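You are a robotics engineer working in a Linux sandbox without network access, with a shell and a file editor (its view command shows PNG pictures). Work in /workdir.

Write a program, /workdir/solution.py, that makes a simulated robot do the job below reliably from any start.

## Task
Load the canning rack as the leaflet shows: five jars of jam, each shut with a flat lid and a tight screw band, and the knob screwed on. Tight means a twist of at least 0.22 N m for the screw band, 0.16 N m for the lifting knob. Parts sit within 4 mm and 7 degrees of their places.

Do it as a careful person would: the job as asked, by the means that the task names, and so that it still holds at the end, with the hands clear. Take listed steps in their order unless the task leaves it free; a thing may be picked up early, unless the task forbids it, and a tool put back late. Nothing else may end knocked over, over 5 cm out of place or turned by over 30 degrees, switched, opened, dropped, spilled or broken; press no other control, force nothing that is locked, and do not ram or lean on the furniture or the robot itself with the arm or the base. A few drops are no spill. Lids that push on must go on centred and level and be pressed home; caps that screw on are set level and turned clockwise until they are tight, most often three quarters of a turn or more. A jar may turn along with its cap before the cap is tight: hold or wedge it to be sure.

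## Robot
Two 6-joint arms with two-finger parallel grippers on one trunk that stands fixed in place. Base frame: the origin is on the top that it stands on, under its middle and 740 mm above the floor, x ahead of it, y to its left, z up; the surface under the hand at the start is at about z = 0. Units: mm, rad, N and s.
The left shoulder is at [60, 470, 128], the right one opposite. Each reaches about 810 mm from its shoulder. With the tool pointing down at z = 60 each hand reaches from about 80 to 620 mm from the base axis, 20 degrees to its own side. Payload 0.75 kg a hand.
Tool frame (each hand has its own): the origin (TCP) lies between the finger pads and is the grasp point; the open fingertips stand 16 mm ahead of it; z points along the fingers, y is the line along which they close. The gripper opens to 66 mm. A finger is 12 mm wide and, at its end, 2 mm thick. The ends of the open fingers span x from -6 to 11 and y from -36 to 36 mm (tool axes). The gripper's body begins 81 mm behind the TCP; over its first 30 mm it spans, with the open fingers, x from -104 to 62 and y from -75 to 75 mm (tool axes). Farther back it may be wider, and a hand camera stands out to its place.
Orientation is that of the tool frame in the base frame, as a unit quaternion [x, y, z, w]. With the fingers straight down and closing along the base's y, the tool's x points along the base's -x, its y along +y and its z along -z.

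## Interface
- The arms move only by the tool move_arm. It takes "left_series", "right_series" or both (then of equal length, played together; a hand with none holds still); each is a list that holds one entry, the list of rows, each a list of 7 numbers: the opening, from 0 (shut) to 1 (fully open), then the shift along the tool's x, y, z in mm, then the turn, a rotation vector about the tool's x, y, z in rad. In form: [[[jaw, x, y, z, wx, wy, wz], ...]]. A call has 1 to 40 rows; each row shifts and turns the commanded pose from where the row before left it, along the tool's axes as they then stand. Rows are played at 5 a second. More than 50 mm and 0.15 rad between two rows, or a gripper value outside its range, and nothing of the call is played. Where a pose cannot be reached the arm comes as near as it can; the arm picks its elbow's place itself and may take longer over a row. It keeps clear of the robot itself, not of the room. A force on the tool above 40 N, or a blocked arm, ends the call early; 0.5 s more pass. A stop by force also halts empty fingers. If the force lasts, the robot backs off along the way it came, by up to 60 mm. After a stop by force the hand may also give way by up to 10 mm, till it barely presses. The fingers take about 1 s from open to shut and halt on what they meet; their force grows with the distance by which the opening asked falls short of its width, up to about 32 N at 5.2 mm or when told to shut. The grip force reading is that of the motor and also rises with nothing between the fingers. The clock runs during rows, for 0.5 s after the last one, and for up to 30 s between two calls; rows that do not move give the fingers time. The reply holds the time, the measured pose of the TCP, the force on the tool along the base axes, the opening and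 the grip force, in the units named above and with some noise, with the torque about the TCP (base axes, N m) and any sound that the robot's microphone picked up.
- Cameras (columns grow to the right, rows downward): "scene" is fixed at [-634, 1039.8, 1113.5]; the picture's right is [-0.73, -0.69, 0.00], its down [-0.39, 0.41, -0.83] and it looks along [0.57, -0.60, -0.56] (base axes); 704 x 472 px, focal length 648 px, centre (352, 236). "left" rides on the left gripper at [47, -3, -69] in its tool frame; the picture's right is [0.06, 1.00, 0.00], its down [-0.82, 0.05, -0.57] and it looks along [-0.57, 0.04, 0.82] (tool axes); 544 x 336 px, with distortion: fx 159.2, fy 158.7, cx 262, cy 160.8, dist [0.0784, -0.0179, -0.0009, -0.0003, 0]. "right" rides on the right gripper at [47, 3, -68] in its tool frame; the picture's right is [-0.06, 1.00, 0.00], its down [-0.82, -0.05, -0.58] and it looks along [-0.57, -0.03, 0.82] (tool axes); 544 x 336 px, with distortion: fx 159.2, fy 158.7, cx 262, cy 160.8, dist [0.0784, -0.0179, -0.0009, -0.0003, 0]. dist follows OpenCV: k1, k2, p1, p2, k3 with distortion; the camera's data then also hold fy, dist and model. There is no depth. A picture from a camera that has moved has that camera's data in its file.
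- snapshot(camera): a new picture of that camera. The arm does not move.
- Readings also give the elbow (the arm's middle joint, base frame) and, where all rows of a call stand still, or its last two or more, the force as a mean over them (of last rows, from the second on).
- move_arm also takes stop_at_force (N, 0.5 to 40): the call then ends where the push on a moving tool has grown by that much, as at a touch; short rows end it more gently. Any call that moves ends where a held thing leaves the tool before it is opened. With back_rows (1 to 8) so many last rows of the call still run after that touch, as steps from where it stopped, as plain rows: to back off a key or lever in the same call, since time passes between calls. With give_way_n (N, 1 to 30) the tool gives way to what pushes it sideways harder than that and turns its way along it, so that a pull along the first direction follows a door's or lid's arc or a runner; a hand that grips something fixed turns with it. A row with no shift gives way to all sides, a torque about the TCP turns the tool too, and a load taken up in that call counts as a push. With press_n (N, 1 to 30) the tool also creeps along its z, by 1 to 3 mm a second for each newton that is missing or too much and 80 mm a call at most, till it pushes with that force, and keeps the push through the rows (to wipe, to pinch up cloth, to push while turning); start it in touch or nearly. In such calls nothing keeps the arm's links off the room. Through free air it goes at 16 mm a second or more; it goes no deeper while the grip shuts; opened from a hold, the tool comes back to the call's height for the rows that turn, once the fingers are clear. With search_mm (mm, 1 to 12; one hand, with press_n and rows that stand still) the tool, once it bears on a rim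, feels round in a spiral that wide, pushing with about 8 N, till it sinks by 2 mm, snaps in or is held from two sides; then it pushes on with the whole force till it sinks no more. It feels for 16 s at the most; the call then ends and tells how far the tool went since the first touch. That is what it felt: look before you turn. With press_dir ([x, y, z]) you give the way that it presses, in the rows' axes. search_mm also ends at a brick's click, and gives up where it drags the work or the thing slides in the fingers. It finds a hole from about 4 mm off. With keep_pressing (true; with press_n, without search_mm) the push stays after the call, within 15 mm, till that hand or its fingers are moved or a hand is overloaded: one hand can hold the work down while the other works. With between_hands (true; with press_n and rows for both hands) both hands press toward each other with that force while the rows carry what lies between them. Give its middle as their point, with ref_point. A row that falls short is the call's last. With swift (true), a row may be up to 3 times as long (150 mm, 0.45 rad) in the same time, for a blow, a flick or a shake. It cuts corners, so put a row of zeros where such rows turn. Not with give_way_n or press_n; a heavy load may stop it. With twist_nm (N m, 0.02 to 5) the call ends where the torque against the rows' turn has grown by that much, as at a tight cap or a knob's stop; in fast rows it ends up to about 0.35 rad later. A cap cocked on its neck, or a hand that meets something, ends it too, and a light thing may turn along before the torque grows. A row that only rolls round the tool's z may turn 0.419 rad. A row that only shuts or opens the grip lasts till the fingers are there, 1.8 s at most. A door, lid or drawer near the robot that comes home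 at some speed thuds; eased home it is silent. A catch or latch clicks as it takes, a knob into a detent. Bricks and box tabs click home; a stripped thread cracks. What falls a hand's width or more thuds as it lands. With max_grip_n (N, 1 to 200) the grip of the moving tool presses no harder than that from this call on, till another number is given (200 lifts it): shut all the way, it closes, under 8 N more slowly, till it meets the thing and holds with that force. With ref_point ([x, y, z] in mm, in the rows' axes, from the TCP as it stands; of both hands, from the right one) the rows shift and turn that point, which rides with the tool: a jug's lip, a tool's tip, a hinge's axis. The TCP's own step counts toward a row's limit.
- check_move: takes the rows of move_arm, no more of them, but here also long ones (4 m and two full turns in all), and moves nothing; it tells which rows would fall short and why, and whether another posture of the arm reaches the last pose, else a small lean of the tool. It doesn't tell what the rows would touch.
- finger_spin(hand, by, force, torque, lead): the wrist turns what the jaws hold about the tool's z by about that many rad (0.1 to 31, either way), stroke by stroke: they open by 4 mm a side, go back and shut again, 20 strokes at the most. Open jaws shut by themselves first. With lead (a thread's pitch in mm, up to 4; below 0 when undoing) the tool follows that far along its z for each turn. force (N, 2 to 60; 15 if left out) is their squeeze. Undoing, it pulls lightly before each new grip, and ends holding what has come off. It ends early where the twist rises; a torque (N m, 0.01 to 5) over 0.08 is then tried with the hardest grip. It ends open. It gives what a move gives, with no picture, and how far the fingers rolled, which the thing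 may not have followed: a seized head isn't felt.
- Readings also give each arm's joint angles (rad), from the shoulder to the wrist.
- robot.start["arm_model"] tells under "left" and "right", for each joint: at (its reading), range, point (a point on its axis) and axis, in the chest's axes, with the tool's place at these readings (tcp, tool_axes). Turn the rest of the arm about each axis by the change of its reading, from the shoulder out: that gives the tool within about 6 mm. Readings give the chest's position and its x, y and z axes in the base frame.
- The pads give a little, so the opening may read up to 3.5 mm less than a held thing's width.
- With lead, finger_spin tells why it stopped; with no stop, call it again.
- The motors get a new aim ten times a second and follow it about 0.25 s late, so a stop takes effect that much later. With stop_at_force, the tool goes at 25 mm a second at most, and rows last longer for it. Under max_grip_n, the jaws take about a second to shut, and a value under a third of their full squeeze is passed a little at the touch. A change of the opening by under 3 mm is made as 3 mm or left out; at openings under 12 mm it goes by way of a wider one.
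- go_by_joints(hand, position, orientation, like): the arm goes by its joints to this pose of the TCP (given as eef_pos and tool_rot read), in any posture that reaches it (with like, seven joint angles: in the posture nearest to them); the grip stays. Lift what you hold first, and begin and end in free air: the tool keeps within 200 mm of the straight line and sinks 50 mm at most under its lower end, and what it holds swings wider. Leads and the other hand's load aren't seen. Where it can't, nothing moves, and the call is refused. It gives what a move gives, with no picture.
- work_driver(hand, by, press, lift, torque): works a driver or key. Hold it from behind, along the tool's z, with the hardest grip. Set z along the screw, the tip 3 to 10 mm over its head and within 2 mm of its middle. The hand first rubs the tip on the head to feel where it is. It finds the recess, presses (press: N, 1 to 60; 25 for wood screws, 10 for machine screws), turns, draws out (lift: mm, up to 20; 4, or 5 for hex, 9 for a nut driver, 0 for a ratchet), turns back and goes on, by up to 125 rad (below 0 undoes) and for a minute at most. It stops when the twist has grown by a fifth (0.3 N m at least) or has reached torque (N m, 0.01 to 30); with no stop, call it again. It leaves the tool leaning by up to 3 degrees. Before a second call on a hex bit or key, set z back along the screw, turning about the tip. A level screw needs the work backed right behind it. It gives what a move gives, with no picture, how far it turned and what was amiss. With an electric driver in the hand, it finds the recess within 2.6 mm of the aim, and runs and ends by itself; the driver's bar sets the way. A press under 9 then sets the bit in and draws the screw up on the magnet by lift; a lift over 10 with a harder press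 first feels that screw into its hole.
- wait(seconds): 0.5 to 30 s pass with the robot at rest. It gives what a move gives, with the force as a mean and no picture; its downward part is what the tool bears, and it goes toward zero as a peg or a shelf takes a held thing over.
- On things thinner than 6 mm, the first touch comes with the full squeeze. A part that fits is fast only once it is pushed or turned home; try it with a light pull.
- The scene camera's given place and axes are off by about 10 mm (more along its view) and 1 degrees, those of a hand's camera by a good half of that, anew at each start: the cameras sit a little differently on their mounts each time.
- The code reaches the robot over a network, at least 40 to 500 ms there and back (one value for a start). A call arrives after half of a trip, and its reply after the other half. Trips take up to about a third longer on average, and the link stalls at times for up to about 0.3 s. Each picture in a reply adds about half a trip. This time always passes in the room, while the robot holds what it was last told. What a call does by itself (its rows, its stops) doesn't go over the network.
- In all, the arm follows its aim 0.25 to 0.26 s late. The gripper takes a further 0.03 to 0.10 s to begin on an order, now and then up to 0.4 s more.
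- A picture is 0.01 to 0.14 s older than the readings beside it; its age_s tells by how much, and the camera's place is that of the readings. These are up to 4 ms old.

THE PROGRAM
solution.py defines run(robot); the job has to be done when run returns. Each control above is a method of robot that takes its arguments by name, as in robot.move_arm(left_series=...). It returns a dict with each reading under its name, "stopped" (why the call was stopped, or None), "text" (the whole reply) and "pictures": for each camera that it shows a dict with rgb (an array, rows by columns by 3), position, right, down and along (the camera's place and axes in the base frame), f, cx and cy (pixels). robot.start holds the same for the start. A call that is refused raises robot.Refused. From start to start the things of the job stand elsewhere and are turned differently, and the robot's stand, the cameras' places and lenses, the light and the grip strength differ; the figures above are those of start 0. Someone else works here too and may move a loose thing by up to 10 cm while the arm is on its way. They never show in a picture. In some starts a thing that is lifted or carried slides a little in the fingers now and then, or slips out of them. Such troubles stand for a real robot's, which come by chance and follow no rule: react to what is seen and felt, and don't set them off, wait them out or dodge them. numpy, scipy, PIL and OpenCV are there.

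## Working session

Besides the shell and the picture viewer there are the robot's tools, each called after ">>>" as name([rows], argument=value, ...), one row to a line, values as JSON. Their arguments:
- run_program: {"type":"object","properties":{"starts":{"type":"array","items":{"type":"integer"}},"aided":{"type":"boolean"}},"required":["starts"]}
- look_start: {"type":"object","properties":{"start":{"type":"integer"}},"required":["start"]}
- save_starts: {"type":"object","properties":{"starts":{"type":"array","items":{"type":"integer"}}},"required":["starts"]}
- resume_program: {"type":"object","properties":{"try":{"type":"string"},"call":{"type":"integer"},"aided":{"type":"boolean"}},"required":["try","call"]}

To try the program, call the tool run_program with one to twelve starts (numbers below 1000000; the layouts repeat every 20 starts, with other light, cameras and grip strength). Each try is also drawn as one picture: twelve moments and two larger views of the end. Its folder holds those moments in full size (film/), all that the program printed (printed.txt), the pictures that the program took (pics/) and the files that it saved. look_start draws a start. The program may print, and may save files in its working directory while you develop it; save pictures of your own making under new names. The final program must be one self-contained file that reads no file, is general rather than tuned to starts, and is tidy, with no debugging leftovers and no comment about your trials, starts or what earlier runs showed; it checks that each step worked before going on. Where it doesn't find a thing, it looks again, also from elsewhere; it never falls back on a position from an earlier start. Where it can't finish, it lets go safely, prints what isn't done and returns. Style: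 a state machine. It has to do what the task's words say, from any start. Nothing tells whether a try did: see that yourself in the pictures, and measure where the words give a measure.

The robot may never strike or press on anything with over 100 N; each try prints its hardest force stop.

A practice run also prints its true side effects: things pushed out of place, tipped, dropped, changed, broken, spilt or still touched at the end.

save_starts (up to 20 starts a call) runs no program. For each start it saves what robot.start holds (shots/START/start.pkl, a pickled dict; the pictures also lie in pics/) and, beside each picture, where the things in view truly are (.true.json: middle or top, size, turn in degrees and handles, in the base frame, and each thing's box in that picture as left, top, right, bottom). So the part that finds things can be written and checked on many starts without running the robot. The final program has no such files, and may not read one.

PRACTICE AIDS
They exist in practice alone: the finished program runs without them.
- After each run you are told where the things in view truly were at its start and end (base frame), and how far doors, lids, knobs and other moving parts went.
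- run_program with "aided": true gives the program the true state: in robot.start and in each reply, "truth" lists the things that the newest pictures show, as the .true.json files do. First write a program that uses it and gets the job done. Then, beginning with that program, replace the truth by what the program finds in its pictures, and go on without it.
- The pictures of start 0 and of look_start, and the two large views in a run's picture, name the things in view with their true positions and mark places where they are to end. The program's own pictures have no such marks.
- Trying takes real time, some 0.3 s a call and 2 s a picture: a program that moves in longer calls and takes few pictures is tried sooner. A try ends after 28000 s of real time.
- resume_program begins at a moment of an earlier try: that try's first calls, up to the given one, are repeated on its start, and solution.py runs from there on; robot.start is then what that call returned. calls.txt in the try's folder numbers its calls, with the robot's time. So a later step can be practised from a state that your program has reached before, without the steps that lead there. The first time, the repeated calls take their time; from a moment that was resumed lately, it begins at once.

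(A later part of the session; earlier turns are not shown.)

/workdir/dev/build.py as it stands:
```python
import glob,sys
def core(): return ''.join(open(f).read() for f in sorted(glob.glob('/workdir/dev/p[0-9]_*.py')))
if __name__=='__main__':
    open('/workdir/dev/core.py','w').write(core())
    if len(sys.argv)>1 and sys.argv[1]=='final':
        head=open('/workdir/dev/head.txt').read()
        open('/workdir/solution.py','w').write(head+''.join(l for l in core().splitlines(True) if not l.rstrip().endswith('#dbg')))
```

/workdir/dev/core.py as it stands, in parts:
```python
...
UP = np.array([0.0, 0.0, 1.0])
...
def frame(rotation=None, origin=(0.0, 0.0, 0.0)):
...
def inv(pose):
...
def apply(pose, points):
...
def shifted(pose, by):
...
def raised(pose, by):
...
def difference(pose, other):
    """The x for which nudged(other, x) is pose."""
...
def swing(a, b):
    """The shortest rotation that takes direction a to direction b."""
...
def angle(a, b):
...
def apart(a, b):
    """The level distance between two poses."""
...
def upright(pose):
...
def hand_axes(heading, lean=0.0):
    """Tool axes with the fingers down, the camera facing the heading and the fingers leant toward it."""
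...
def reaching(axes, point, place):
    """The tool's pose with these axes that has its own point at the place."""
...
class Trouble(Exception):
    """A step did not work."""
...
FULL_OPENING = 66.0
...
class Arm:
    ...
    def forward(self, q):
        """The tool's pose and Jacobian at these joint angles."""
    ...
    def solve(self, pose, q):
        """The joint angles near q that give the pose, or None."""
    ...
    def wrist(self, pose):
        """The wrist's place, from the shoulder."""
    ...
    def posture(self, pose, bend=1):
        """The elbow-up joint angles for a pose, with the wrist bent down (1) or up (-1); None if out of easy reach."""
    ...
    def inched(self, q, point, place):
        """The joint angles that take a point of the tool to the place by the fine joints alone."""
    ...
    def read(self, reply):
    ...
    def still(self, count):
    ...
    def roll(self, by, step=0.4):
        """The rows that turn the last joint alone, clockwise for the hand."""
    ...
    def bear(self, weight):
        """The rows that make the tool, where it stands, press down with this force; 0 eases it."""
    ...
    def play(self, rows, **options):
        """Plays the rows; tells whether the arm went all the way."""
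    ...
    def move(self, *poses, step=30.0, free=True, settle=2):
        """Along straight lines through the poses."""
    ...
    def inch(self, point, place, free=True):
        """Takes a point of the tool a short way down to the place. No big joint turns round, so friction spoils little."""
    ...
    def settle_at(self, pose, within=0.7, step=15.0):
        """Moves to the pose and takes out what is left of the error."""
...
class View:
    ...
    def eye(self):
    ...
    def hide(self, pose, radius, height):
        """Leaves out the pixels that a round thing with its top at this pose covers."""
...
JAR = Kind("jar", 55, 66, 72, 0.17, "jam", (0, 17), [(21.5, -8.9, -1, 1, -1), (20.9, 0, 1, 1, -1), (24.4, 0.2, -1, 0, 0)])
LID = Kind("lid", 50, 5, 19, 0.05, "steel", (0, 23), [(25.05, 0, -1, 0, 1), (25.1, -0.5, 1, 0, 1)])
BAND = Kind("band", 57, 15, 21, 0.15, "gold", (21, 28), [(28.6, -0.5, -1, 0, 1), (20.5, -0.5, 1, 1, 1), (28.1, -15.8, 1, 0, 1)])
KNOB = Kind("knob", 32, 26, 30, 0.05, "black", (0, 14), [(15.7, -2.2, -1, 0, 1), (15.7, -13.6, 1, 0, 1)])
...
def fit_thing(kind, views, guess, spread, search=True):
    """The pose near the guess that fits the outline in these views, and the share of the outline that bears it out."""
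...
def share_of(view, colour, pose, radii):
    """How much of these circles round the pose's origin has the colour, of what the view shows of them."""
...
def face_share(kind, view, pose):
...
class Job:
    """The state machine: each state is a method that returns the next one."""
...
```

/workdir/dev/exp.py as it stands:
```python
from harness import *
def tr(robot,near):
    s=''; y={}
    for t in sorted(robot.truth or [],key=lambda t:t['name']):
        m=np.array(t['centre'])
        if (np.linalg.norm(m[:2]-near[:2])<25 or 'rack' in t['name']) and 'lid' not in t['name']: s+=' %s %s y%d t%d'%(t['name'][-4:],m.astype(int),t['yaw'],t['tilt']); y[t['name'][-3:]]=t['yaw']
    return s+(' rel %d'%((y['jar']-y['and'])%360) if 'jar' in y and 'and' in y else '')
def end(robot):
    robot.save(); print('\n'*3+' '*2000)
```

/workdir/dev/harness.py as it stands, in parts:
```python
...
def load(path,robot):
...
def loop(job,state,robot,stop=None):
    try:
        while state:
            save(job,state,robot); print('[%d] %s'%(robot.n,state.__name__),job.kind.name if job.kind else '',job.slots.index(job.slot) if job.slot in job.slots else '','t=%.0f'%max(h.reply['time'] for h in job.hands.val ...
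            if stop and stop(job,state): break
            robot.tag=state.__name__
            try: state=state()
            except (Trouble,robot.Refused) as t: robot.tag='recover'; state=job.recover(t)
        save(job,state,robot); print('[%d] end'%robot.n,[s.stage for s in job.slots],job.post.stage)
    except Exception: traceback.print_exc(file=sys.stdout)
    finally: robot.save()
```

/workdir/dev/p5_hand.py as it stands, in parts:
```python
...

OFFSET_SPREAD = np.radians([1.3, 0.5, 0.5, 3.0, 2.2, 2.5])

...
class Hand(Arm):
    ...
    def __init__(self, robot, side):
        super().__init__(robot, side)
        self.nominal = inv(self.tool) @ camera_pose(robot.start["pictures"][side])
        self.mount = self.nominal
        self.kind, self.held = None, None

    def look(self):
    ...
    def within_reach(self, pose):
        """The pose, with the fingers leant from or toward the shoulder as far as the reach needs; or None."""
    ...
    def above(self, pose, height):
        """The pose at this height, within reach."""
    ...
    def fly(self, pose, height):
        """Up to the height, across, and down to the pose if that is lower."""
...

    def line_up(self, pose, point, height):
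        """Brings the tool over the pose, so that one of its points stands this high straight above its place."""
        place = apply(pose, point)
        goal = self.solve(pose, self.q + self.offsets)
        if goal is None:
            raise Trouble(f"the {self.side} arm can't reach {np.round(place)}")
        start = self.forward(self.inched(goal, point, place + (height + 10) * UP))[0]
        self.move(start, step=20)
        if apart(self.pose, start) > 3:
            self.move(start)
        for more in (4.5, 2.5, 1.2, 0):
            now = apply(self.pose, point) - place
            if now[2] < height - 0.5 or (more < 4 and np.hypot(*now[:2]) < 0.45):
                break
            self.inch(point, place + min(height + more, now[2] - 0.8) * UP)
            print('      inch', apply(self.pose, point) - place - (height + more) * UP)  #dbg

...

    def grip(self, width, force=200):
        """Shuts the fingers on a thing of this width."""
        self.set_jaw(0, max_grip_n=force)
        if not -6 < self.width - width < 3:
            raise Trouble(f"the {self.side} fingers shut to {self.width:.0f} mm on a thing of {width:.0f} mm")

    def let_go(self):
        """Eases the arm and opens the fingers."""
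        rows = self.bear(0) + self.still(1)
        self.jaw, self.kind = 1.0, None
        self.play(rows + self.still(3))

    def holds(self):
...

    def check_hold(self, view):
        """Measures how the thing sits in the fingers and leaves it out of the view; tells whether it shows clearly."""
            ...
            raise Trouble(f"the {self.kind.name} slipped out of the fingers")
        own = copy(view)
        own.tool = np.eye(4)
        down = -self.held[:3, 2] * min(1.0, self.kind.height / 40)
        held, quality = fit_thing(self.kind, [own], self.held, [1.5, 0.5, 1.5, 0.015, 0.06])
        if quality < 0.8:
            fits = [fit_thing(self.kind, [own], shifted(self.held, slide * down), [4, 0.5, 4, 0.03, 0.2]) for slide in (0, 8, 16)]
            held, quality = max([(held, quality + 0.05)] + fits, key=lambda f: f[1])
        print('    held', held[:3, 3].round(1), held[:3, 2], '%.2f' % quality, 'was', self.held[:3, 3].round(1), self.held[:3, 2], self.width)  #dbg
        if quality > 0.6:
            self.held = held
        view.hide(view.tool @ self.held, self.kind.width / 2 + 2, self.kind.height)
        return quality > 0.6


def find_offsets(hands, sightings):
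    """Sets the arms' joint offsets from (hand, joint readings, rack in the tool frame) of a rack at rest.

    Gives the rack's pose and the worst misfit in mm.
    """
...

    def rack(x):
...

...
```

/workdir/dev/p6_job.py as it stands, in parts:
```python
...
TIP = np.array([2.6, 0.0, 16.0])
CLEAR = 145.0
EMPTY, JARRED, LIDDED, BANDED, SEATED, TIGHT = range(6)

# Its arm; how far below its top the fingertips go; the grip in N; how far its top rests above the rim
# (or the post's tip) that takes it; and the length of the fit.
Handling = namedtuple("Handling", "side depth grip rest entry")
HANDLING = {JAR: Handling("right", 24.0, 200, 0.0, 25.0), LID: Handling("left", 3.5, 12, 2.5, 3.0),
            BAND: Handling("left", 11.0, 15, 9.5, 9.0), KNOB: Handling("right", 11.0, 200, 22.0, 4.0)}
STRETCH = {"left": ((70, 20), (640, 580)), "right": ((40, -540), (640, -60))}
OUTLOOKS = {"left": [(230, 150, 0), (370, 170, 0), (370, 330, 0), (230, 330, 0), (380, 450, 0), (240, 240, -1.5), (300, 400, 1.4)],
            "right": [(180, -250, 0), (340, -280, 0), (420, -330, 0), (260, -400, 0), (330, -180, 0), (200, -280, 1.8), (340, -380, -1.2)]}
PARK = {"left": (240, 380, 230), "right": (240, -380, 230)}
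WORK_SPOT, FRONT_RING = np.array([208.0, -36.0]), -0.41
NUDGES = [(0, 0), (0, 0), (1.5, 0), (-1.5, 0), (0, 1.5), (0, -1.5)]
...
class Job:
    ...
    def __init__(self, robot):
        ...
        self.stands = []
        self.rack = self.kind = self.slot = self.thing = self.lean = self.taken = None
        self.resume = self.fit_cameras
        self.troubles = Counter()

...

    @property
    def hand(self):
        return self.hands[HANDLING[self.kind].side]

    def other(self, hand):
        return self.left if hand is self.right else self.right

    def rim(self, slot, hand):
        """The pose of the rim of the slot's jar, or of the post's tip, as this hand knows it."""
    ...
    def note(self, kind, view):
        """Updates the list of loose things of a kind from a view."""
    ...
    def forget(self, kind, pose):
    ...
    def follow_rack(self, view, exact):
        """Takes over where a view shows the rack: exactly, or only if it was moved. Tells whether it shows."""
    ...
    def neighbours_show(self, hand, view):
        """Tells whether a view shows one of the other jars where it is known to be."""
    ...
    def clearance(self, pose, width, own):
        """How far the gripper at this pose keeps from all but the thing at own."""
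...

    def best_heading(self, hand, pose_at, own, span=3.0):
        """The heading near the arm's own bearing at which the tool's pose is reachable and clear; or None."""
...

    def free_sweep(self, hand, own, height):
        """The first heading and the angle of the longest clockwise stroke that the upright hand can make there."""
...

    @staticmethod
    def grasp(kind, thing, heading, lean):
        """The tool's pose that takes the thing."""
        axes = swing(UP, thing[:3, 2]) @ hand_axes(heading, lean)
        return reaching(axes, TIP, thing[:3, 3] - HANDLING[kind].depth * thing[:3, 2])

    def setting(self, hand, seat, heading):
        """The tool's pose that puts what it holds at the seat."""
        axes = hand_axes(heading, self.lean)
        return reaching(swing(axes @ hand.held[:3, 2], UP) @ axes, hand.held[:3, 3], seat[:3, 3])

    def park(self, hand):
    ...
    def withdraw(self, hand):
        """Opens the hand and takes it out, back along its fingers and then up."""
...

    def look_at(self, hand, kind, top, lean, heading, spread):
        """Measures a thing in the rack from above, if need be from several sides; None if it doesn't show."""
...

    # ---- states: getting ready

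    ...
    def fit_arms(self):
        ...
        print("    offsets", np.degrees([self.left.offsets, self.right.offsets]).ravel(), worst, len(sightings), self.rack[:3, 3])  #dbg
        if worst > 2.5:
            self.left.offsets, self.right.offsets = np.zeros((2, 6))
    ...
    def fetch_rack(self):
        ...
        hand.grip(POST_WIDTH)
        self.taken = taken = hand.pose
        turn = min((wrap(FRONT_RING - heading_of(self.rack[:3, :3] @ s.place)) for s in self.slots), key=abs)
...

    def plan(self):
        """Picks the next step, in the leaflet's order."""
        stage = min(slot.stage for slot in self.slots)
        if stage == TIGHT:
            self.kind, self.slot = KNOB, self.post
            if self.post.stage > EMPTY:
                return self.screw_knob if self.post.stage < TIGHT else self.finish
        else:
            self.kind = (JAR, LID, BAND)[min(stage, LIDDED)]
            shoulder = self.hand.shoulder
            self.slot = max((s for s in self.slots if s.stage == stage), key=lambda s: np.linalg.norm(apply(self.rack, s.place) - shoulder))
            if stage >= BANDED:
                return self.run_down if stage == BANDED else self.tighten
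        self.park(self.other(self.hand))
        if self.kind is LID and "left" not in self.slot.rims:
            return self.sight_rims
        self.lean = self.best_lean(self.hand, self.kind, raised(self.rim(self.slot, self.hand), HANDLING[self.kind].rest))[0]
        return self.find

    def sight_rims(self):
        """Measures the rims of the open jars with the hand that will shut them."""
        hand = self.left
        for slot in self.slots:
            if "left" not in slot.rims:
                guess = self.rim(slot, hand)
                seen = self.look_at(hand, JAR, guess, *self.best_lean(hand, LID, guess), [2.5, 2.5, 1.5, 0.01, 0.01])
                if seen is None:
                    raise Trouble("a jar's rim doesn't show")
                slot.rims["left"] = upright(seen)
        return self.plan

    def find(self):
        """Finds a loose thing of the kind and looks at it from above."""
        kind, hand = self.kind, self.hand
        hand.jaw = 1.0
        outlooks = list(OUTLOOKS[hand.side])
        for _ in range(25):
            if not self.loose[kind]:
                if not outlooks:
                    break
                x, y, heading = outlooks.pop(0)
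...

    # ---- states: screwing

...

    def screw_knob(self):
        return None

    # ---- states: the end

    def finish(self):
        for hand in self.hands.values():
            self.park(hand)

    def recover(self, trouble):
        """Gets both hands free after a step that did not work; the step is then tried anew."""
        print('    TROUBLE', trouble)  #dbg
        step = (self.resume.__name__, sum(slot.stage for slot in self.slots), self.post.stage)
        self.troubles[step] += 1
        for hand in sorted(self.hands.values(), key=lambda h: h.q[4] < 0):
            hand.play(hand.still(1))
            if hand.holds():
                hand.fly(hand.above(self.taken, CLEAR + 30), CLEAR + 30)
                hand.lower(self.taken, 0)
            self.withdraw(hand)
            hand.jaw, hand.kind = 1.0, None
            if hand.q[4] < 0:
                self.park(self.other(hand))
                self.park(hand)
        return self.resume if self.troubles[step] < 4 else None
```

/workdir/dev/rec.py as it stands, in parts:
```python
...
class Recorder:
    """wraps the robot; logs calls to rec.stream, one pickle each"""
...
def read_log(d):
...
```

```bash
cd /workdir/dev; cat > release.py <<'E'
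from data import *
import rec
def releases(d,name,side):
    log=rec.read_log(d); moves=[(k.get('n',i),k,r) for i,(n,k,r) in enumerate(log) if n=='move_arm' and r.get('truth')]
    for (i0,_,p),(i,k,a),(_,k2,b),(_,_,c) in zip(moves,moves[1:],moves[2:],moves[3:]):
        if k['tag']=='place' and a[side+'_width']<60 and b[side+'_width']>a[side+'_width']+2 and a[side+'_width']<p[side+'_width']+1:
            tcp=np.array(a[side+'_eef_pos'])
            def near(r,nm,ref):
                T=[t for t in r['truth'] if t['name']==nm]
                return min(T,key=lambda t:np.linalg.norm(np.array(t['centre'])[:2]-ref[:2])) if T else None
            t=near(a,name,tcp)
            if t is None or np.linalg.norm(np.array(t['centre'])[:2]-tcp[:2])>35 or abs(a[side+'_width']-{'flat lid':49,'screw band':56,'lifting knob':31}[name])>3: continue
            j=near(a,'canning jar' if 'knob' not in name else 'canning rack',np.array(t['centre']))
            if j is None: continue
            jc=np.array(j['centre'])
            print(d[-6:],i,'jar',jc,' | '.join('%s t%d'%(np.array(near(r,name,jc)['centre'])-jc,near(r,name,jc)['tilt']) for r in (p,a,b,c) if near(r,name,jc)),'dhand',np.array(b[side+'_eef_pos'])-tcp,'w',a[side+'_width'])
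if __name__=='__main__':
    for d in sys.argv[2:]: releases(d,{'lid':'flat lid','band':'screw band','knob':'lifting knob'}[sys.argv[1]],'right' if sys.argv[1]=='knob' else 'left')
E
python3 release.py lid ../runs/016_start4[23]; python3 release.py band ../runs/016_start4[23]
```

```text
tart42 244 jar [ 192. -106.   39.] [ 0. -1. 42.] t3 | [ 1. -1. 35.] t2 | [ 1. -1. 33.] t0 | [ 1. -1. 33.] t0 dhand [ 0.1 -0.4  0.3] w 49.0
tart42 264 jar [262. -65.  39.] [ 0.  2. 42.] t3 | [ 0. -1. 35.] t2 | [ 0.  0. 33.] t0 | [ 0.  0. 33.] t0 dhand [0.3 0.  0. ] w 48.8
tart42 284 jar [131. -53.  39.] [-1. -1. 41.] t2 | [ 0. -3. 36.] t2 | [ 1.  1. 33.] t0 | [ 1.  1. 33.] t0 dhand [ 0.4 -0.3  0.2] w 48.8
tart42 305 jar [244.  15.  39.] [ 0. -1. 41.] t1 | [ 1. -2. 35.] t0 | [-1.  0. 33.] t0 | [-1.  0. 33.] t0 dhand [0.3 0.3 0.1] w 49.0
tart43 233 jar [ 204. -104.   39.] [-2.  0. 39.] t2 | [-3.  1. 35.] t2 | [ 2.  3. 37.] t9 | [-8.  1. 35.] t9 dhand [-1.8 -0.5  0. ] w 48.8
tart43 266 jar [275. -65.  39.] [ 1.  0. 38.] t1 | [-1.  0. 35.] t1 | [ 0.  1. 33.] t0 | [ 0.  1. 33.] t0 dhand [-1.1  0.6  1.6] w 48.8
tart43 287 jar [144. -47.  39.] [-1.  2. 34.] t3 | [-1.  0. 37.] t3 | [ 1.  0. 33.] t0 | [ 1.  0. 33.] t0 dhand [ 0.3 -0.4  1.9] w 48.8
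tart43 308 jar [261.  16.  39.] [-3.  0. 41.] t2 | [-4.  1. 35.] t3 | [-1.  3. 36.] t6 | [-4.  1. 35.] t4 dhand [-3.7 -0.5  0.1] w 48.8
tart43 329 jar [179.  26.  39.] [-2.  2. 38.] t1 | [ 0.  1. 34.] t1 | [ 0.  0. 33.] t0 | [ 0.  0. 33.] t0 dhand [ 0.3 -0.4  0.2] w 48.8
tart43 363 jar [ 204. -106.   39.] [-1.  3. 47.] t1 | [ 0.  0. 35.] t0 | [ 0.  3. 35.] t0 | [ 0.  3. 35.] t0 dhand [ 0.8 -2.2  6.8] w 55.3
tart43 383 jar [275. -66.  39.] [-1.  2. 49.] t1 | [ 0.  0. 35.] t0 | [-1. -1. 35.] t0 | [-1. -1. 35.] t0 dhand [ 0.3 -1.8  3.6] w 56.0
tart43 420 jar [144. -50.  39.] [ 0.  4. 51.] t0 | [ 0.  3. 37.] t6 | [ 60. -53.  35.] t0 | [ 60. -53.  35.] t0 dhand [ 0.2 -1.4  2.5] w 55.2
tart43 449 jar [261.  14.  39.] [-2.  3. 50.] t3 | [-2.  3. 39.] t10 | [-2.  3. 39.] t10 | [-2.  3. 39.] t10 dhand [ 0.   1.1 -2.3] w 56.2
tart43 469 jar [179.  25.  39.] [-2.  2. 47.] t0 | [ 0.  0. 35.] t0 | [ 0.  0. 35.] t0 | [ 0.  0. 35.] t0 dhand [0.1 0.1 0.1] w 55.4
```

```bash
cd /workdir/dev; python3 - <<'E'
s=open('p5_hand.py').read()
a=s.index('    def line_up(self'); b=s.index('    def grip(')
s=s[:a]+'''    def line_up(self, pose, point, height, axis=UP):
        """Brings the tool over the pose, so that one of its points stands this far up the axis from its place."""
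        place = apply(pose, point)
        goal = self.solve(pose, self.q + self.offsets)
        if goal is None:
            raise Trouble(f"the {self.side} arm can't reach {np.round(place)}")
        start = self.forward(self.inched(goal, point, place + (height + 10) * axis))[0]
        self.move(start, step=20)
        if apart(self.pose, start) > 3:
            self.move(start)
        for more in (4.5, 2.5, 1.2, 0):
            off = apply(self.pose, point) - place
            if off @ axis < height - 0.5 or (more < 4 and np.linalg.norm(np.cross(off, axis)) < 0.45):
                break
            self.inch(point, place + min(height + more, off @ axis - 0.8) * axis)
            print('      inch', apply(self.pose, point) - place - (height + more) * axis)  #dbg

    def lower(self, pose, point, entry, beyond):
        """Down to a pose whose last stretch is a fit, and a little beyond, pressing lightly; gives the height that is left."""
        self.line_up(pose, point, entry + 2.5)
        place = apply(pose, point)
        for height in np.linspace(entry, -beyond, int(np.clip((entry + beyond) / 3.4, 1, 3)) + 1)[1:]:
            self.inch(point, place + height * UP, free=False)
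            left = apply(self.pose, point) - place
            print('      down', '%.1f' % height, left, self.reply[self.side + '_contact_force'])  #dbg
            if left[2] > height + 2.2:
                break
        return left[2]

'''+s[b:]
a=s.index('        own = copy(view)'); b=s.index('def find_offsets')
s=s[:a]+'''        own = copy(view)
        own.tool = np.eye(4)
        down = -self.held[:3, 2] * min(1.0, self.kind.height / 40)
        held, quality = fit_thing(self.kind, [own], self.held, [1.5, 0.5, 1.5, 0.015, 0.06])
        if quality < 0.75:
            fits = [fit_thing(self.kind, [own], shifted(self.held, slide * down), [4, 0.5, 4, 0.03, 0.2]) for slide in (0, 8, 16)]
            better = max(fits, key=lambda f: f[1])
            held, quality = better if better[1] > quality + 0.1 else (held, quality)
        print('    held', held[:3, 3].round(1), held[:3, 2], '%.2f' % quality, 'was', self.held[:3, 3].round(1), self.held[:3, 2], self.width)  #dbg
        slid = np.linalg.norm(difference(held, self.held) * [1, 1, 0.7, 25, 25, 0]) > 2.5
        if quality > (0.6 if slid else self.sureness):
            self.held, self.sureness = held, quality
        view.hide(view.tool @ self.held, self.kind.width / 2 + 2, self.kind.height)
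        return quality > 0.55


'''+s[b:]
s=s.replace("self.kind, self.held = None, None","self.kind = self.held = self.sureness = None")
s=s.replace('''    def let_go(self):''','''    def take(self, kind, thing, force):
        """Shuts the fingers on the thing at this pose."""
        self.grip(kind.width, force)
        self.kind, self.held, self.sureness = kind, inv(self.pose) @ thing, 0.6
        self.held[1, 3] = 0

    def let_go(self):''')
open('p5_hand.py','w').write(s)

s=open('p6_job.py').read()
a=s.index('# Its arm; how far'); b=s.index('STRETCH =')
s=s[:a]+'''# Its arm; how far below its top the fingertips go; the grip in N; how far its top rests above the rim
# (or the post's tip) that takes it; the length of the fit; and how far past its rest the hand aims.
Handling = namedtuple("Handling", "side depth grip rest entry beyond")
HANDLING = {JAR: Handling("right", 30.0, 200, 0.0, 25.0, 2.0), LID: Handling("left", 4.5, 12, 2.5, 3.0, -1.5),
            BAND: Handling("left", 11.0, 200, 9.5, 9.0, 1.5), KNOB: Handling("right", 11.0, 200, 22.0, 4.0, 2.0)}
'''+s[b:]
s=s.replace('PARK = {"left": (240, 380, 230), "right": (240, -380, 230)}','PARK = {"left": (290, 370, 215), "right": (290, -370, 215)}')
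a=s.index('    def best_heading('); b=s.index('    def free_sweep(')
s=s[:a]+'''    def best_heading(self, hand, pose_at, own, least=60.0):
        """The heading near the arm's own bearing at which the tool's pose is best reached and clear, or None; and its cost."""
        bearing, best = hand.bearing(own[:3, 3]), None
        for turn in sorted(np.arange(-3.0, 3.01, 0.2), key=abs):
            if 3 * abs(turn) >= least:
                break
            pose = pose_at(bearing + turn)
            cost = 3 * abs(turn) + 0.5 * max(0.0, np.linalg.norm(hand.wrist(raised(pose, 25))) - 562)
            if cost < least and hand.posture(pose) is not None and hand.posture(raised(pose, 25)) is not None:
                gap = self.clearance(pose, FULL_OPENING, own)
                cost += 2 * max(0.0, 12 - gap)
                if gap > 0 and cost < least:
                    best, least = bearing + turn, cost
        return best, least

    def best_lean(self, hand, kind, *tops):
        """The lean with which the hand best takes or sets a thing at all these poses, and its heading at the first."""
        best, least = None, 100.0
        for lean in (0.0,) if kind is KNOB else sorted(np.arange(-0.4, 0.49, 0.08).round(2), key=abs):
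            cost, headings = 15 * abs(lean), []
            for top in tops:
                heading, more = self.best_heading(hand, lambda a: self.grasp(kind, top, a, lean), top, least - cost)
                cost, headings = cost + more, headings + [heading]
            if None not in headings:
                best, least = (lean, headings[0]), cost
        if best is None:
            raise Trouble(f"the {hand.side} arm can't reach the {kind.name} at {np.round(tops[0][:3, 3])}")
        return best

'''+s[b:]
a=s.index('    def look_at('); b=s.index('    # ---- states: getting ready')
s=s[:a]+'''    def views_of(self, hand, top, lean, heading):
        """Views of a place in the rack: from where the hand is if that is above it, and then from several sides."""
        if apart(hand.pose, top) < 25 and hand.pose[2, 3] < top[2, 3] + 85:
            yield hand.look()
        for turn, height in ((0, 45), (0.5, 60), (-0.5, 60)):
            pose = hand.within_reach(frame(hand_axes(heading + turn, lean), top[:3, 3] + height * UP))
            if pose is not None and self.clearance(pose, FULL_OPENING, top) > 3:
                hand.fly(pose, CLEAR)
                yield hand.look()

    def look_at(self, hand, kind, top, lean, heading, spread):
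        """Measures a thing in the rack from above; None if it doesn't show."""
        for view in self.views_of(hand, top, lean, heading):
            seen, quality = fit_thing(kind, [view], top, spread)
            print('    look', kind.name, seen[:3, 3].round(1), difference(seen, top)[:5], '%.2f %.2f' % (quality, face_share(kind, view, seen)))  #dbg
            if quality > 0.6 and face_share(kind, view, seen) > 0.3:
                return seen
        return None

    def set_down(self, hand, seat, heading, entry, beyond):
        """Lowers what the hand holds toward the seat; gives the height that is left."""
        foot = apply(hand.held, -hand.kind.height * UP)
        left = hand.lower(self.setting(hand, seat, heading), foot, entry, beyond)
        if not hand.holds():
            raise Trouble(f"the {hand.kind.name} slipped out of the fingers")
        return left

'''+s[b:]
s=s.replace('''    def setting(self, hand, seat, heading):
        """The tool's pose that puts what it holds at the seat."""
        axes = hand_axes(heading, self.lean)
        return reaching(swing(axes @ hand.held[:3, 2], UP) @ axes, hand.held[:3, 3], seat[:3, 3])''','''    @staticmethod
    def setting(hand, seat, heading):
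        """The tool's pose that puts what it holds at the seat."""
        axes = hand_axes(heading)
        return reaching(swing(axes @ hand.held[:3, 2], seat[:3, 2]) @ axes, hand.held[:3, 3], seat[:3, 3])''')
s=s.replace("if worst > 2.5:","if worst > 3.5:")
s=s.replace("self.rack = self.kind = self.slot = self.thing = self.lean = self.taken = None","self.rack = self.kind = self.slot = self.thing = None")
s=s.replace("self.taken = taken = hand.pose","taken = hand.pose")
s=s.replace("self.troubles = Counter()","self.tries = Counter()")
a=s.index('    def plan(self)'); b=s.index('    # ---- states: screwing')
s=s[:a]+'''    def plan(self):
        """Picks the next step, in the leaflet's order."""
        self.resume = self.plan
        stage = min(slot.stage for slot in self.slots)
        if stage == TIGHT:
            self.kind, self.slot = KNOB, self.post
            if self.post.stage == TIGHT:
                return self.finish
        else:
            self.kind = (JAR, LID, BAND)[min(stage, LIDDED)]
            shoulder = self.hand.shoulder
            self.slot = max((s for s in self.slots if s.stage == stage), key=lambda s: np.linalg.norm(apply(self.rack, s.place) - shoulder))
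            if stage >= BANDED:
                return self.run_down if stage == BANDED else self.tighten
        self.park(self.other(self.hand))
        if self.kind is LID and "left" not in self.slot.rims:
            return self.sight_rims
        return self.find

    def sight_rims(self):
        """Measures the rims of the open jars with the hand that will shut them."""
        hand = self.left
        for slot in self.slots:
            if "left" not in slot.rims:
                guess = self.rim(slot, hand)
                seen = self.look_at(hand, JAR, guess, *self.best_lean(hand, LID, guess), [2.5, 2.5, 1.5, 0.01, 0.01])
                if seen is None:
                    raise Trouble("a jar's rim doesn't show")
                slot.rims["left"] = upright(seen)
        return self.plan

    def find(self):
        """Finds a loose thing of the kind and looks at it from above."""
        kind, hand = self.kind, self.hand
        hand.jaw = 1.0
        outlooks = list(OUTLOOKS[hand.side])
        for _ in range(25):
            if not self.loose[kind]:
                if not outlooks:
                    break
                x, y, heading = outlooks.pop(0)
                hand.fly(frame(hand_axes(heading), (x, y, 230)), CLEAR)
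                view = hand.look()
                for other in HANDLING:
                    if HANDLING[other].side == hand.side:
                        self.note(other, view)
                continue
            guess = max(self.loose[kind], key=lambda t: min(t[1], 0.7) - apart(t[0], self.rack) / 3000)[0]
            self.forget(kind, guess)
            try:
                lean, heading = self.best_lean(hand, kind, guess, self.seat)
            except Trouble:
                continue
            print('    guess', guess[:3, 3], guess[:3, 2], lean, heading)  #dbg
            hand.fly(hand.above(frame(hand_axes(heading, lean), guess[:3, 3]), max(CLEAR, guess[2, 3] + 95)), CLEAR)
            near = [pose for pose in self.note(kind, hand.look()) if apart(pose, guess) < 25]
            if near:
                self.thing = near[0]
                return self.pick
        raise Trouble(f"no loose {kind.name} is to be seen within reach")

    def pick(self):
        """Measures the thing from close by, takes it and lifts it."""
        kind, hand, how = self.kind, self.hand, HANDLING[self.kind]
        self.forget(kind, self.thing)
        lean, heading = self.best_lean(hand, kind, self.thing, self.seat)
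        for _ in range(3):
            guess = self.thing
            hand.move(hand.above(shifted(self.grasp(kind, guess, heading, lean), (how.depth + 28) * guess[:3, 2] * [1, 1, 0]), guess[2, 3] + 44))
            view = hand.look()
            self.thing, quality = fit_thing(kind, [view], guess, [2.5, 2.5, 2.5, 0.07, 0.07])
            print('    near', self.thing[:3, 3].round(1), self.thing[:3, 2], '%.2f %.2f' % (quality, face_share(kind, view, self.thing)), lean)  #dbg
            if quality < 0.6 or face_share(kind, view, self.thing) < 0.3:
                self.note(kind, view)
                raise Trouble(f"the {kind.name} isn't where it was seen")
            if angle(self.thing[:3, 2], UP) < 0.085:
                self.thing = upright(self.thing)
            if apart(self.thing, guess) < 4 and angle(self.thing[:3, 2], guess[:3, 2]) < 0.08:
                break
        pose, axis = self.grasp(kind, self.thing, heading, lean), self.thing[:3, 2]
        if how.depth > 15:
            hand.move(shifted(pose, (how.depth + 8) * axis), settle=0)
        hand.line_up(pose, TIP, 2.0, axis)
        hand.inch(TIP, apply(pose, TIP))
        print('    at', apply(hand.pose, TIP) - apply(pose, TIP), difference(hand.pose, pose)[3:])  #dbg
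        hand.take(kind, self.thing, how.grip)
        if kind is LID and self.thing[2, 3] < 30:
            self.stands.append(self.thing)
        hand.move(shifted(pose, 15 * axis), hand.above(pose, pose[2, 3] + 50), step=[10, 25])
        hand.check_hold(hand.look())
        return self.place

    def place(self):
        """Carries the thing to its place and sets it in."""
        kind, hand, slot, how = self.kind, self.hand, self.slot, HANDLING[self.kind]
        for _ in range(3):
            seat = self.seat
            heading = self.best_heading(hand, lambda a: self.setting(hand, seat, a), seat)[0]
            if heading is None:
                raise Trouble(f"the {kind.name}'s place can't be reached")
            hand.fly(hand.above(self.setting(hand, seat, heading), hand.carry_height), hand.carry_height)
            self.resume = self.inspect
            view = hand.look()
            hand.check_hold(view)
            if not self.follow_rack(view, hand is self.right) and not self.neighbours_show(hand, view):
                raise Trouble("the rack doesn't show")
            if apart(self.seat, seat) < 8:
                break
        for nudge in NUDGES:
            left = self.set_down(hand, shifted(self.seat, [*nudge, 0]), heading, how.entry, how.beyond)
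            if left < 4.0 - how.beyond:
                if kind is KNOB:
                    return self.screw_knob
                self.withdraw(hand)
                return self.inspect
            hand.move(raised(hand.pose, how.entry + 18 - left), step=10)
            hand.check_hold(hand.look())
        raise Trouble(f"the {kind.name} doesn't go into its place")

    def inspect(self):
        """Checks that the thing sits in its place; one that sits badly is taken again."""
        kind, hand, slot, seat = self.kind, self.hand, self.slot, self.seat
        self.resume = self.inspect
        for view in self.views_of(hand, seat, *self.best_lean(hand, kind, seat)):
            seen, quality = fit_thing(kind, [view], seat, [2.5, 2.5, 0.5, 0.01, 0.01] if kind is LID else [2.5, 2.5, 2.5, 0.05, 0.05])
            face = face_share(kind, view, seen)
            print('    placed', seen[:3, 3].round(1), difference(seen, seat)[:5], '%.2f %.2f' % (quality, face), 'jam %.3f' % share_of(view, "jam", seat, [14, 17, 19, 21]))  #dbg
            if kind is LID:
                sits = face > 0.7 and (quality < 0.7 or apart(seen, seat) < 3.5) and share_of(view, "jam", seat, [14, 17, 19, 21]) < 0.02
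            else:
                sits = face > 0.3 and quality > 0.6 and np.linalg.norm(difference(seen, seat) * [1, 1, 1, 40, 40, 0]) < 5.0
            if sits:
                if kind is JAR:
                    slot.rims["right"] = frame(origin=[*seen[:2, 3], JAR.top])
                slot.stage += 1
                return self.plan
            self.thing, quality = fit_thing(kind, [view], seat, [6, 6, 4, 0.15, 0.15])
            print('    badly', self.thing[:3, 3].round(1), difference(self.thing, seat)[:5], '%.2f %.2f' % (quality, face_share(kind, view, self.thing)))  #dbg
            if quality > 0.7 and face_share(kind, view, self.thing) > 0.5 and np.linalg.norm(difference(self.thing, seat) * [1, 1, 1, 40, 40, 0]) > 4.5:
                return self.pick
        return self.plan

'''+s[b:]
a=s.index('    def screw_knob(self)')
s=s[:a]+'''    def screw_knob(self):
        return None

    # ---- states: the end

    def finish(self):
        for hand in self.hands.values():
            self.park(hand)

    def recover(self):
        """Gets both hands free after a step that did not work; the step is then tried anew."""
        for hand in sorted(self.hands.values(), key=lambda h: h.q[4] < 0):
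            hand.play(hand.still(1))
            if hand.holds():
                heading = self.best_heading(hand, lambda a: self.setting(hand, self.thing, a), self.thing)[0]
                if heading is None:
                    heading = hand.bearing(self.thing[:3, 3])
                hand.fly(hand.above(self.setting(hand, self.thing, heading), hand.carry_height), hand.carry_height)
                self.set_down(hand, self.thing, heading, 8, HANDLING[hand.kind].beyond)
            self.withdraw(hand)
            hand.jaw, hand.kind = 1.0, None
            if hand.q[4] < 0:
                self.park(self.other(hand))
                self.park(hand)
        return self.resume

    def give_up(self):
        return None

    def step(self, state):
        """Runs a state and gives the next. A state that keeps coming up with nothing gained ends the job."""
        progress = (state.__name__, self.resume.__name__ if self.slot is None else sum(s.stage for s in self.slots + [self.post]))
        self.tries[progress] += 1
        if self.tries[progress] > 6:
            return self.give_up
        try:
            return state()
        except (Trouble, self.left.robot.Refused) as trouble:
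            print(f"{state.__name__}: {trouble}")
            print('    TROUBLE')  #dbg
            return self.recover
'''
s=s.replace('''    def other(self, hand):''','''    @property
    def seat(self):
        """The pose that the thing of the present step is to have."""
        return raised(self.rim(self.slot, self.hand), HANDLING[self.kind].rest)

    def other(self, hand):''')
open('p6_job.py','w').write(s)

s=open('p5_hand.py').read()
s=s.replace('''    def check_hold(''','''    @property
    def carry_height(self):
        """The tool's height at which what it holds clears all that stands on the table."""
        return TALLEST + max(30.0, apply(self.held, -self.kind.height * UP)[2] + 18)

    def check_hold(''')
s=s.replace("OFFSET_SPREAD =","TALLEST = 100.0\nOFFSET_SPREAD =")
open('p5_hand.py','w').write(s)

s=open('harness.py').read()
s=s.replace('''            try: state=state()
            except (Trouble,robot.Refused) as t: robot.tag='recover'; state=job.recover(t)
''','''            state=job.step(state)
''')
open('harness.py','w').write(s)
E
python3 build.py; grep -n "self.lean\|self.taken" p*.py
```

```text
(no output)
```

```bash
cd /workdir; cat > solution.py <<'E'
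import sys,os; sys.path.insert(0,'/workdir/dev')
from exp import *
def kn(robot):
    return ' '.join('%s %s y%d t%d'%(t['name'][-4:],t['centre'],t['yaw'],t['tilt']) for t in robot.truth or [] if t['name'] in('lifting knob','canning rack'))
def knob_trial(job,robot):
    hand=job.right; seat=job.seat; heading=hand.bearing(seat[:3,3])
    hand.fly(hand.above(job.setting(hand,seat,heading),hand.carry_height),hand.carry_height)
    view=hand.look(); hand.check_hold(view); print(job.follow_rack(view,True)); seat=job.seat
    pose=job.setting(hand,seat,heading); foot=apply(hand.held,-26*UP); hand.line_up(pose,foot,8); place=apply(pose,foot)
    for h in np.arange(5,-12,-2.):
        hand.inch(foot,place+h*UP,free=False); left=apply(hand.pose,foot)-place; print('down',h,left,kn(robot))
        if left[2]>h+3.5: break
    top=hand.pose; total=0
    for stroke in range(5):
        hand.play(hand.bear(6))
        while hand.q[5]*hand.roll_sign<2.4:
            hand.play(hand.roll(0.5,0.17)); total+=.5; print('turn %.1f'%total,hand.pose[:3,3]-top[:3,3],'%.3f'%hand.twist,hand.width,kn(robot),hand.reply['stopped'])
            if hand.twist>0.3: break
        tw=hand.twist; z=hand.pose[2,3]; hand.let_go(); print('open',kn(robot))
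        if tw>0.3: break
        hand.play(hand.roll(-5.2)); hand.settle_at(frame(hand.pose[:3,:3],[*top[:2,3],z]),within=1.5); hand.look(); hand.grip(32,16)
    hand.move(raised(hand.pose,40)); hand.look(); print(kn(robot))
def run(robot):
    start=int(os.getcwd().split('start')[-1])
    robot=Recorder(robot); job=Job(robot)
    if start>=1000:
        loop(job,job.fit_cameras,robot,lambda j,s: s.__name__=='plan')
        for s in job.slots: s.stage=TIGHT
        loop(job,job.plan,robot,lambda j,s: j.kind is KNOB and s.__name__=='place')
    else: loop(job,job.fit_cameras,robot,lambda j,s: j.kind is KNOB and s.__name__=='place')
    if job.kind is KNOB and job.right.holds():
        try: knob_trial(job,robot)
        except Exception: traceback.print_exc(file=sys.stdout)
    print('.\n'*60)
E
cd dev; python3 - <<'E'
from data import *
import harness,time
job,name=harness.load('../runs/016_start43/ck/156.pkl',None)
job.slot=job.slots[4]
for kind,p in ((JAR,(186,-366,73)),(JAR,(120,-340,73)),(JAR,(480,-250,73)),(LID,(505,93,21)),(BAND,(200,400,22)),(KNOB,(510,-340,30))):
    job.kind=kind
    for s in (job.slots if kind is not KNOB else [job.post]):
        job.slot=s; t=time.time()
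        try: r=job.best_lean(job.hand,kind,frame(origin=p),job.seat); r=np.round([r[0],r[1]-job.hand.bearing(np.array(p))],2)
        except Trouble as e: r=e
        print(kind.name,p,job.seat[:2,3],r,'%.1f s'%(time.time()-t))
E
```

```text
jar (186, -366, 73) [270.64 -63.28] [-0.24  0.  ] 0.5 s
jar (186, -366, 73) [255.42  16.12] [-0.16  0.  ] 0.7 s
jar (186, -366, 73) [173.43  27.19] [-0.16  0.  ] 0.3 s
jar (186, -366, 73) [140.4  -46.28] [-0.16  0.  ] 0.5 s
jar (186, -366, 73) [ 200.06 -104.02] [0.32 1.  ] 0.7 s
jar (120, -340, 73) [270.64 -63.28] [-0.32  0.  ] 0.3 s
jar (120, -340, 73) [255.42  16.12] [ 0.32 -1.4 ] 0.6 s
jar (120, -340, 73) [173.43  27.19] [-0.32  0.  ] 0.6 s
jar (120, -340, 73) [140.4  -46.28] [ 0.4 -1.2] 0.7 s
jar (120, -340, 73) [ 200.06 -104.02] [ 0.32 -1.4 ] 0.4 s
jar (480, -250, 73) [270.64 -63.28] [0.32 0.  ] 1.3 s
jar (480, -250, 73) [255.42  16.12] [-0.08  0.6 ] 1.2 s
jar (480, -250, 73) [173.43  27.19] [-0.16  0.8 ] 1.1 s
jar (480, -250, 73) [140.4  -46.28] [0.24 0.  ] 1.3 s
jar (480, -250, 73) [ 200.06 -104.02] [0.32 0.  ] 0.9 s
lid (505, 93, 21) [270.64 -63.28] [0.24 0.  ] 0.3 s
lid (505, 93, 21) [255.42  16.12] [0.24 0.  ] 0.2 s
lid (505, 93, 21) [173.43  27.19] [0.24 0.  ] 0.2 s
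lid (505, 93, 21) [140.4  -46.28] [0.16 0.  ] 0.2 s
lid (505, 93, 21) [ 200.06 -104.02] [0.32 0.  ] 0.3 s
band (200, 400, 22) [270.64 -63.28] [ 0.24 -1.  ] 0.2 s
band (200, 400, 22) [255.42  16.12] [0. 0.] 0.0 s
band (200, 400, 22) [173.43  27.19] [0. 0.] 0.0 s
band (200, 400, 22) [140.4  -46.28] [0. 0.] 0.0 s
band (200, 400, 22) [ 200.06 -104.02] [ 0.32 -1.2 ] 0.3 s
knob (510, -340, 30) [208.22 -35.06] [0.  1.2] 0.1 s
```

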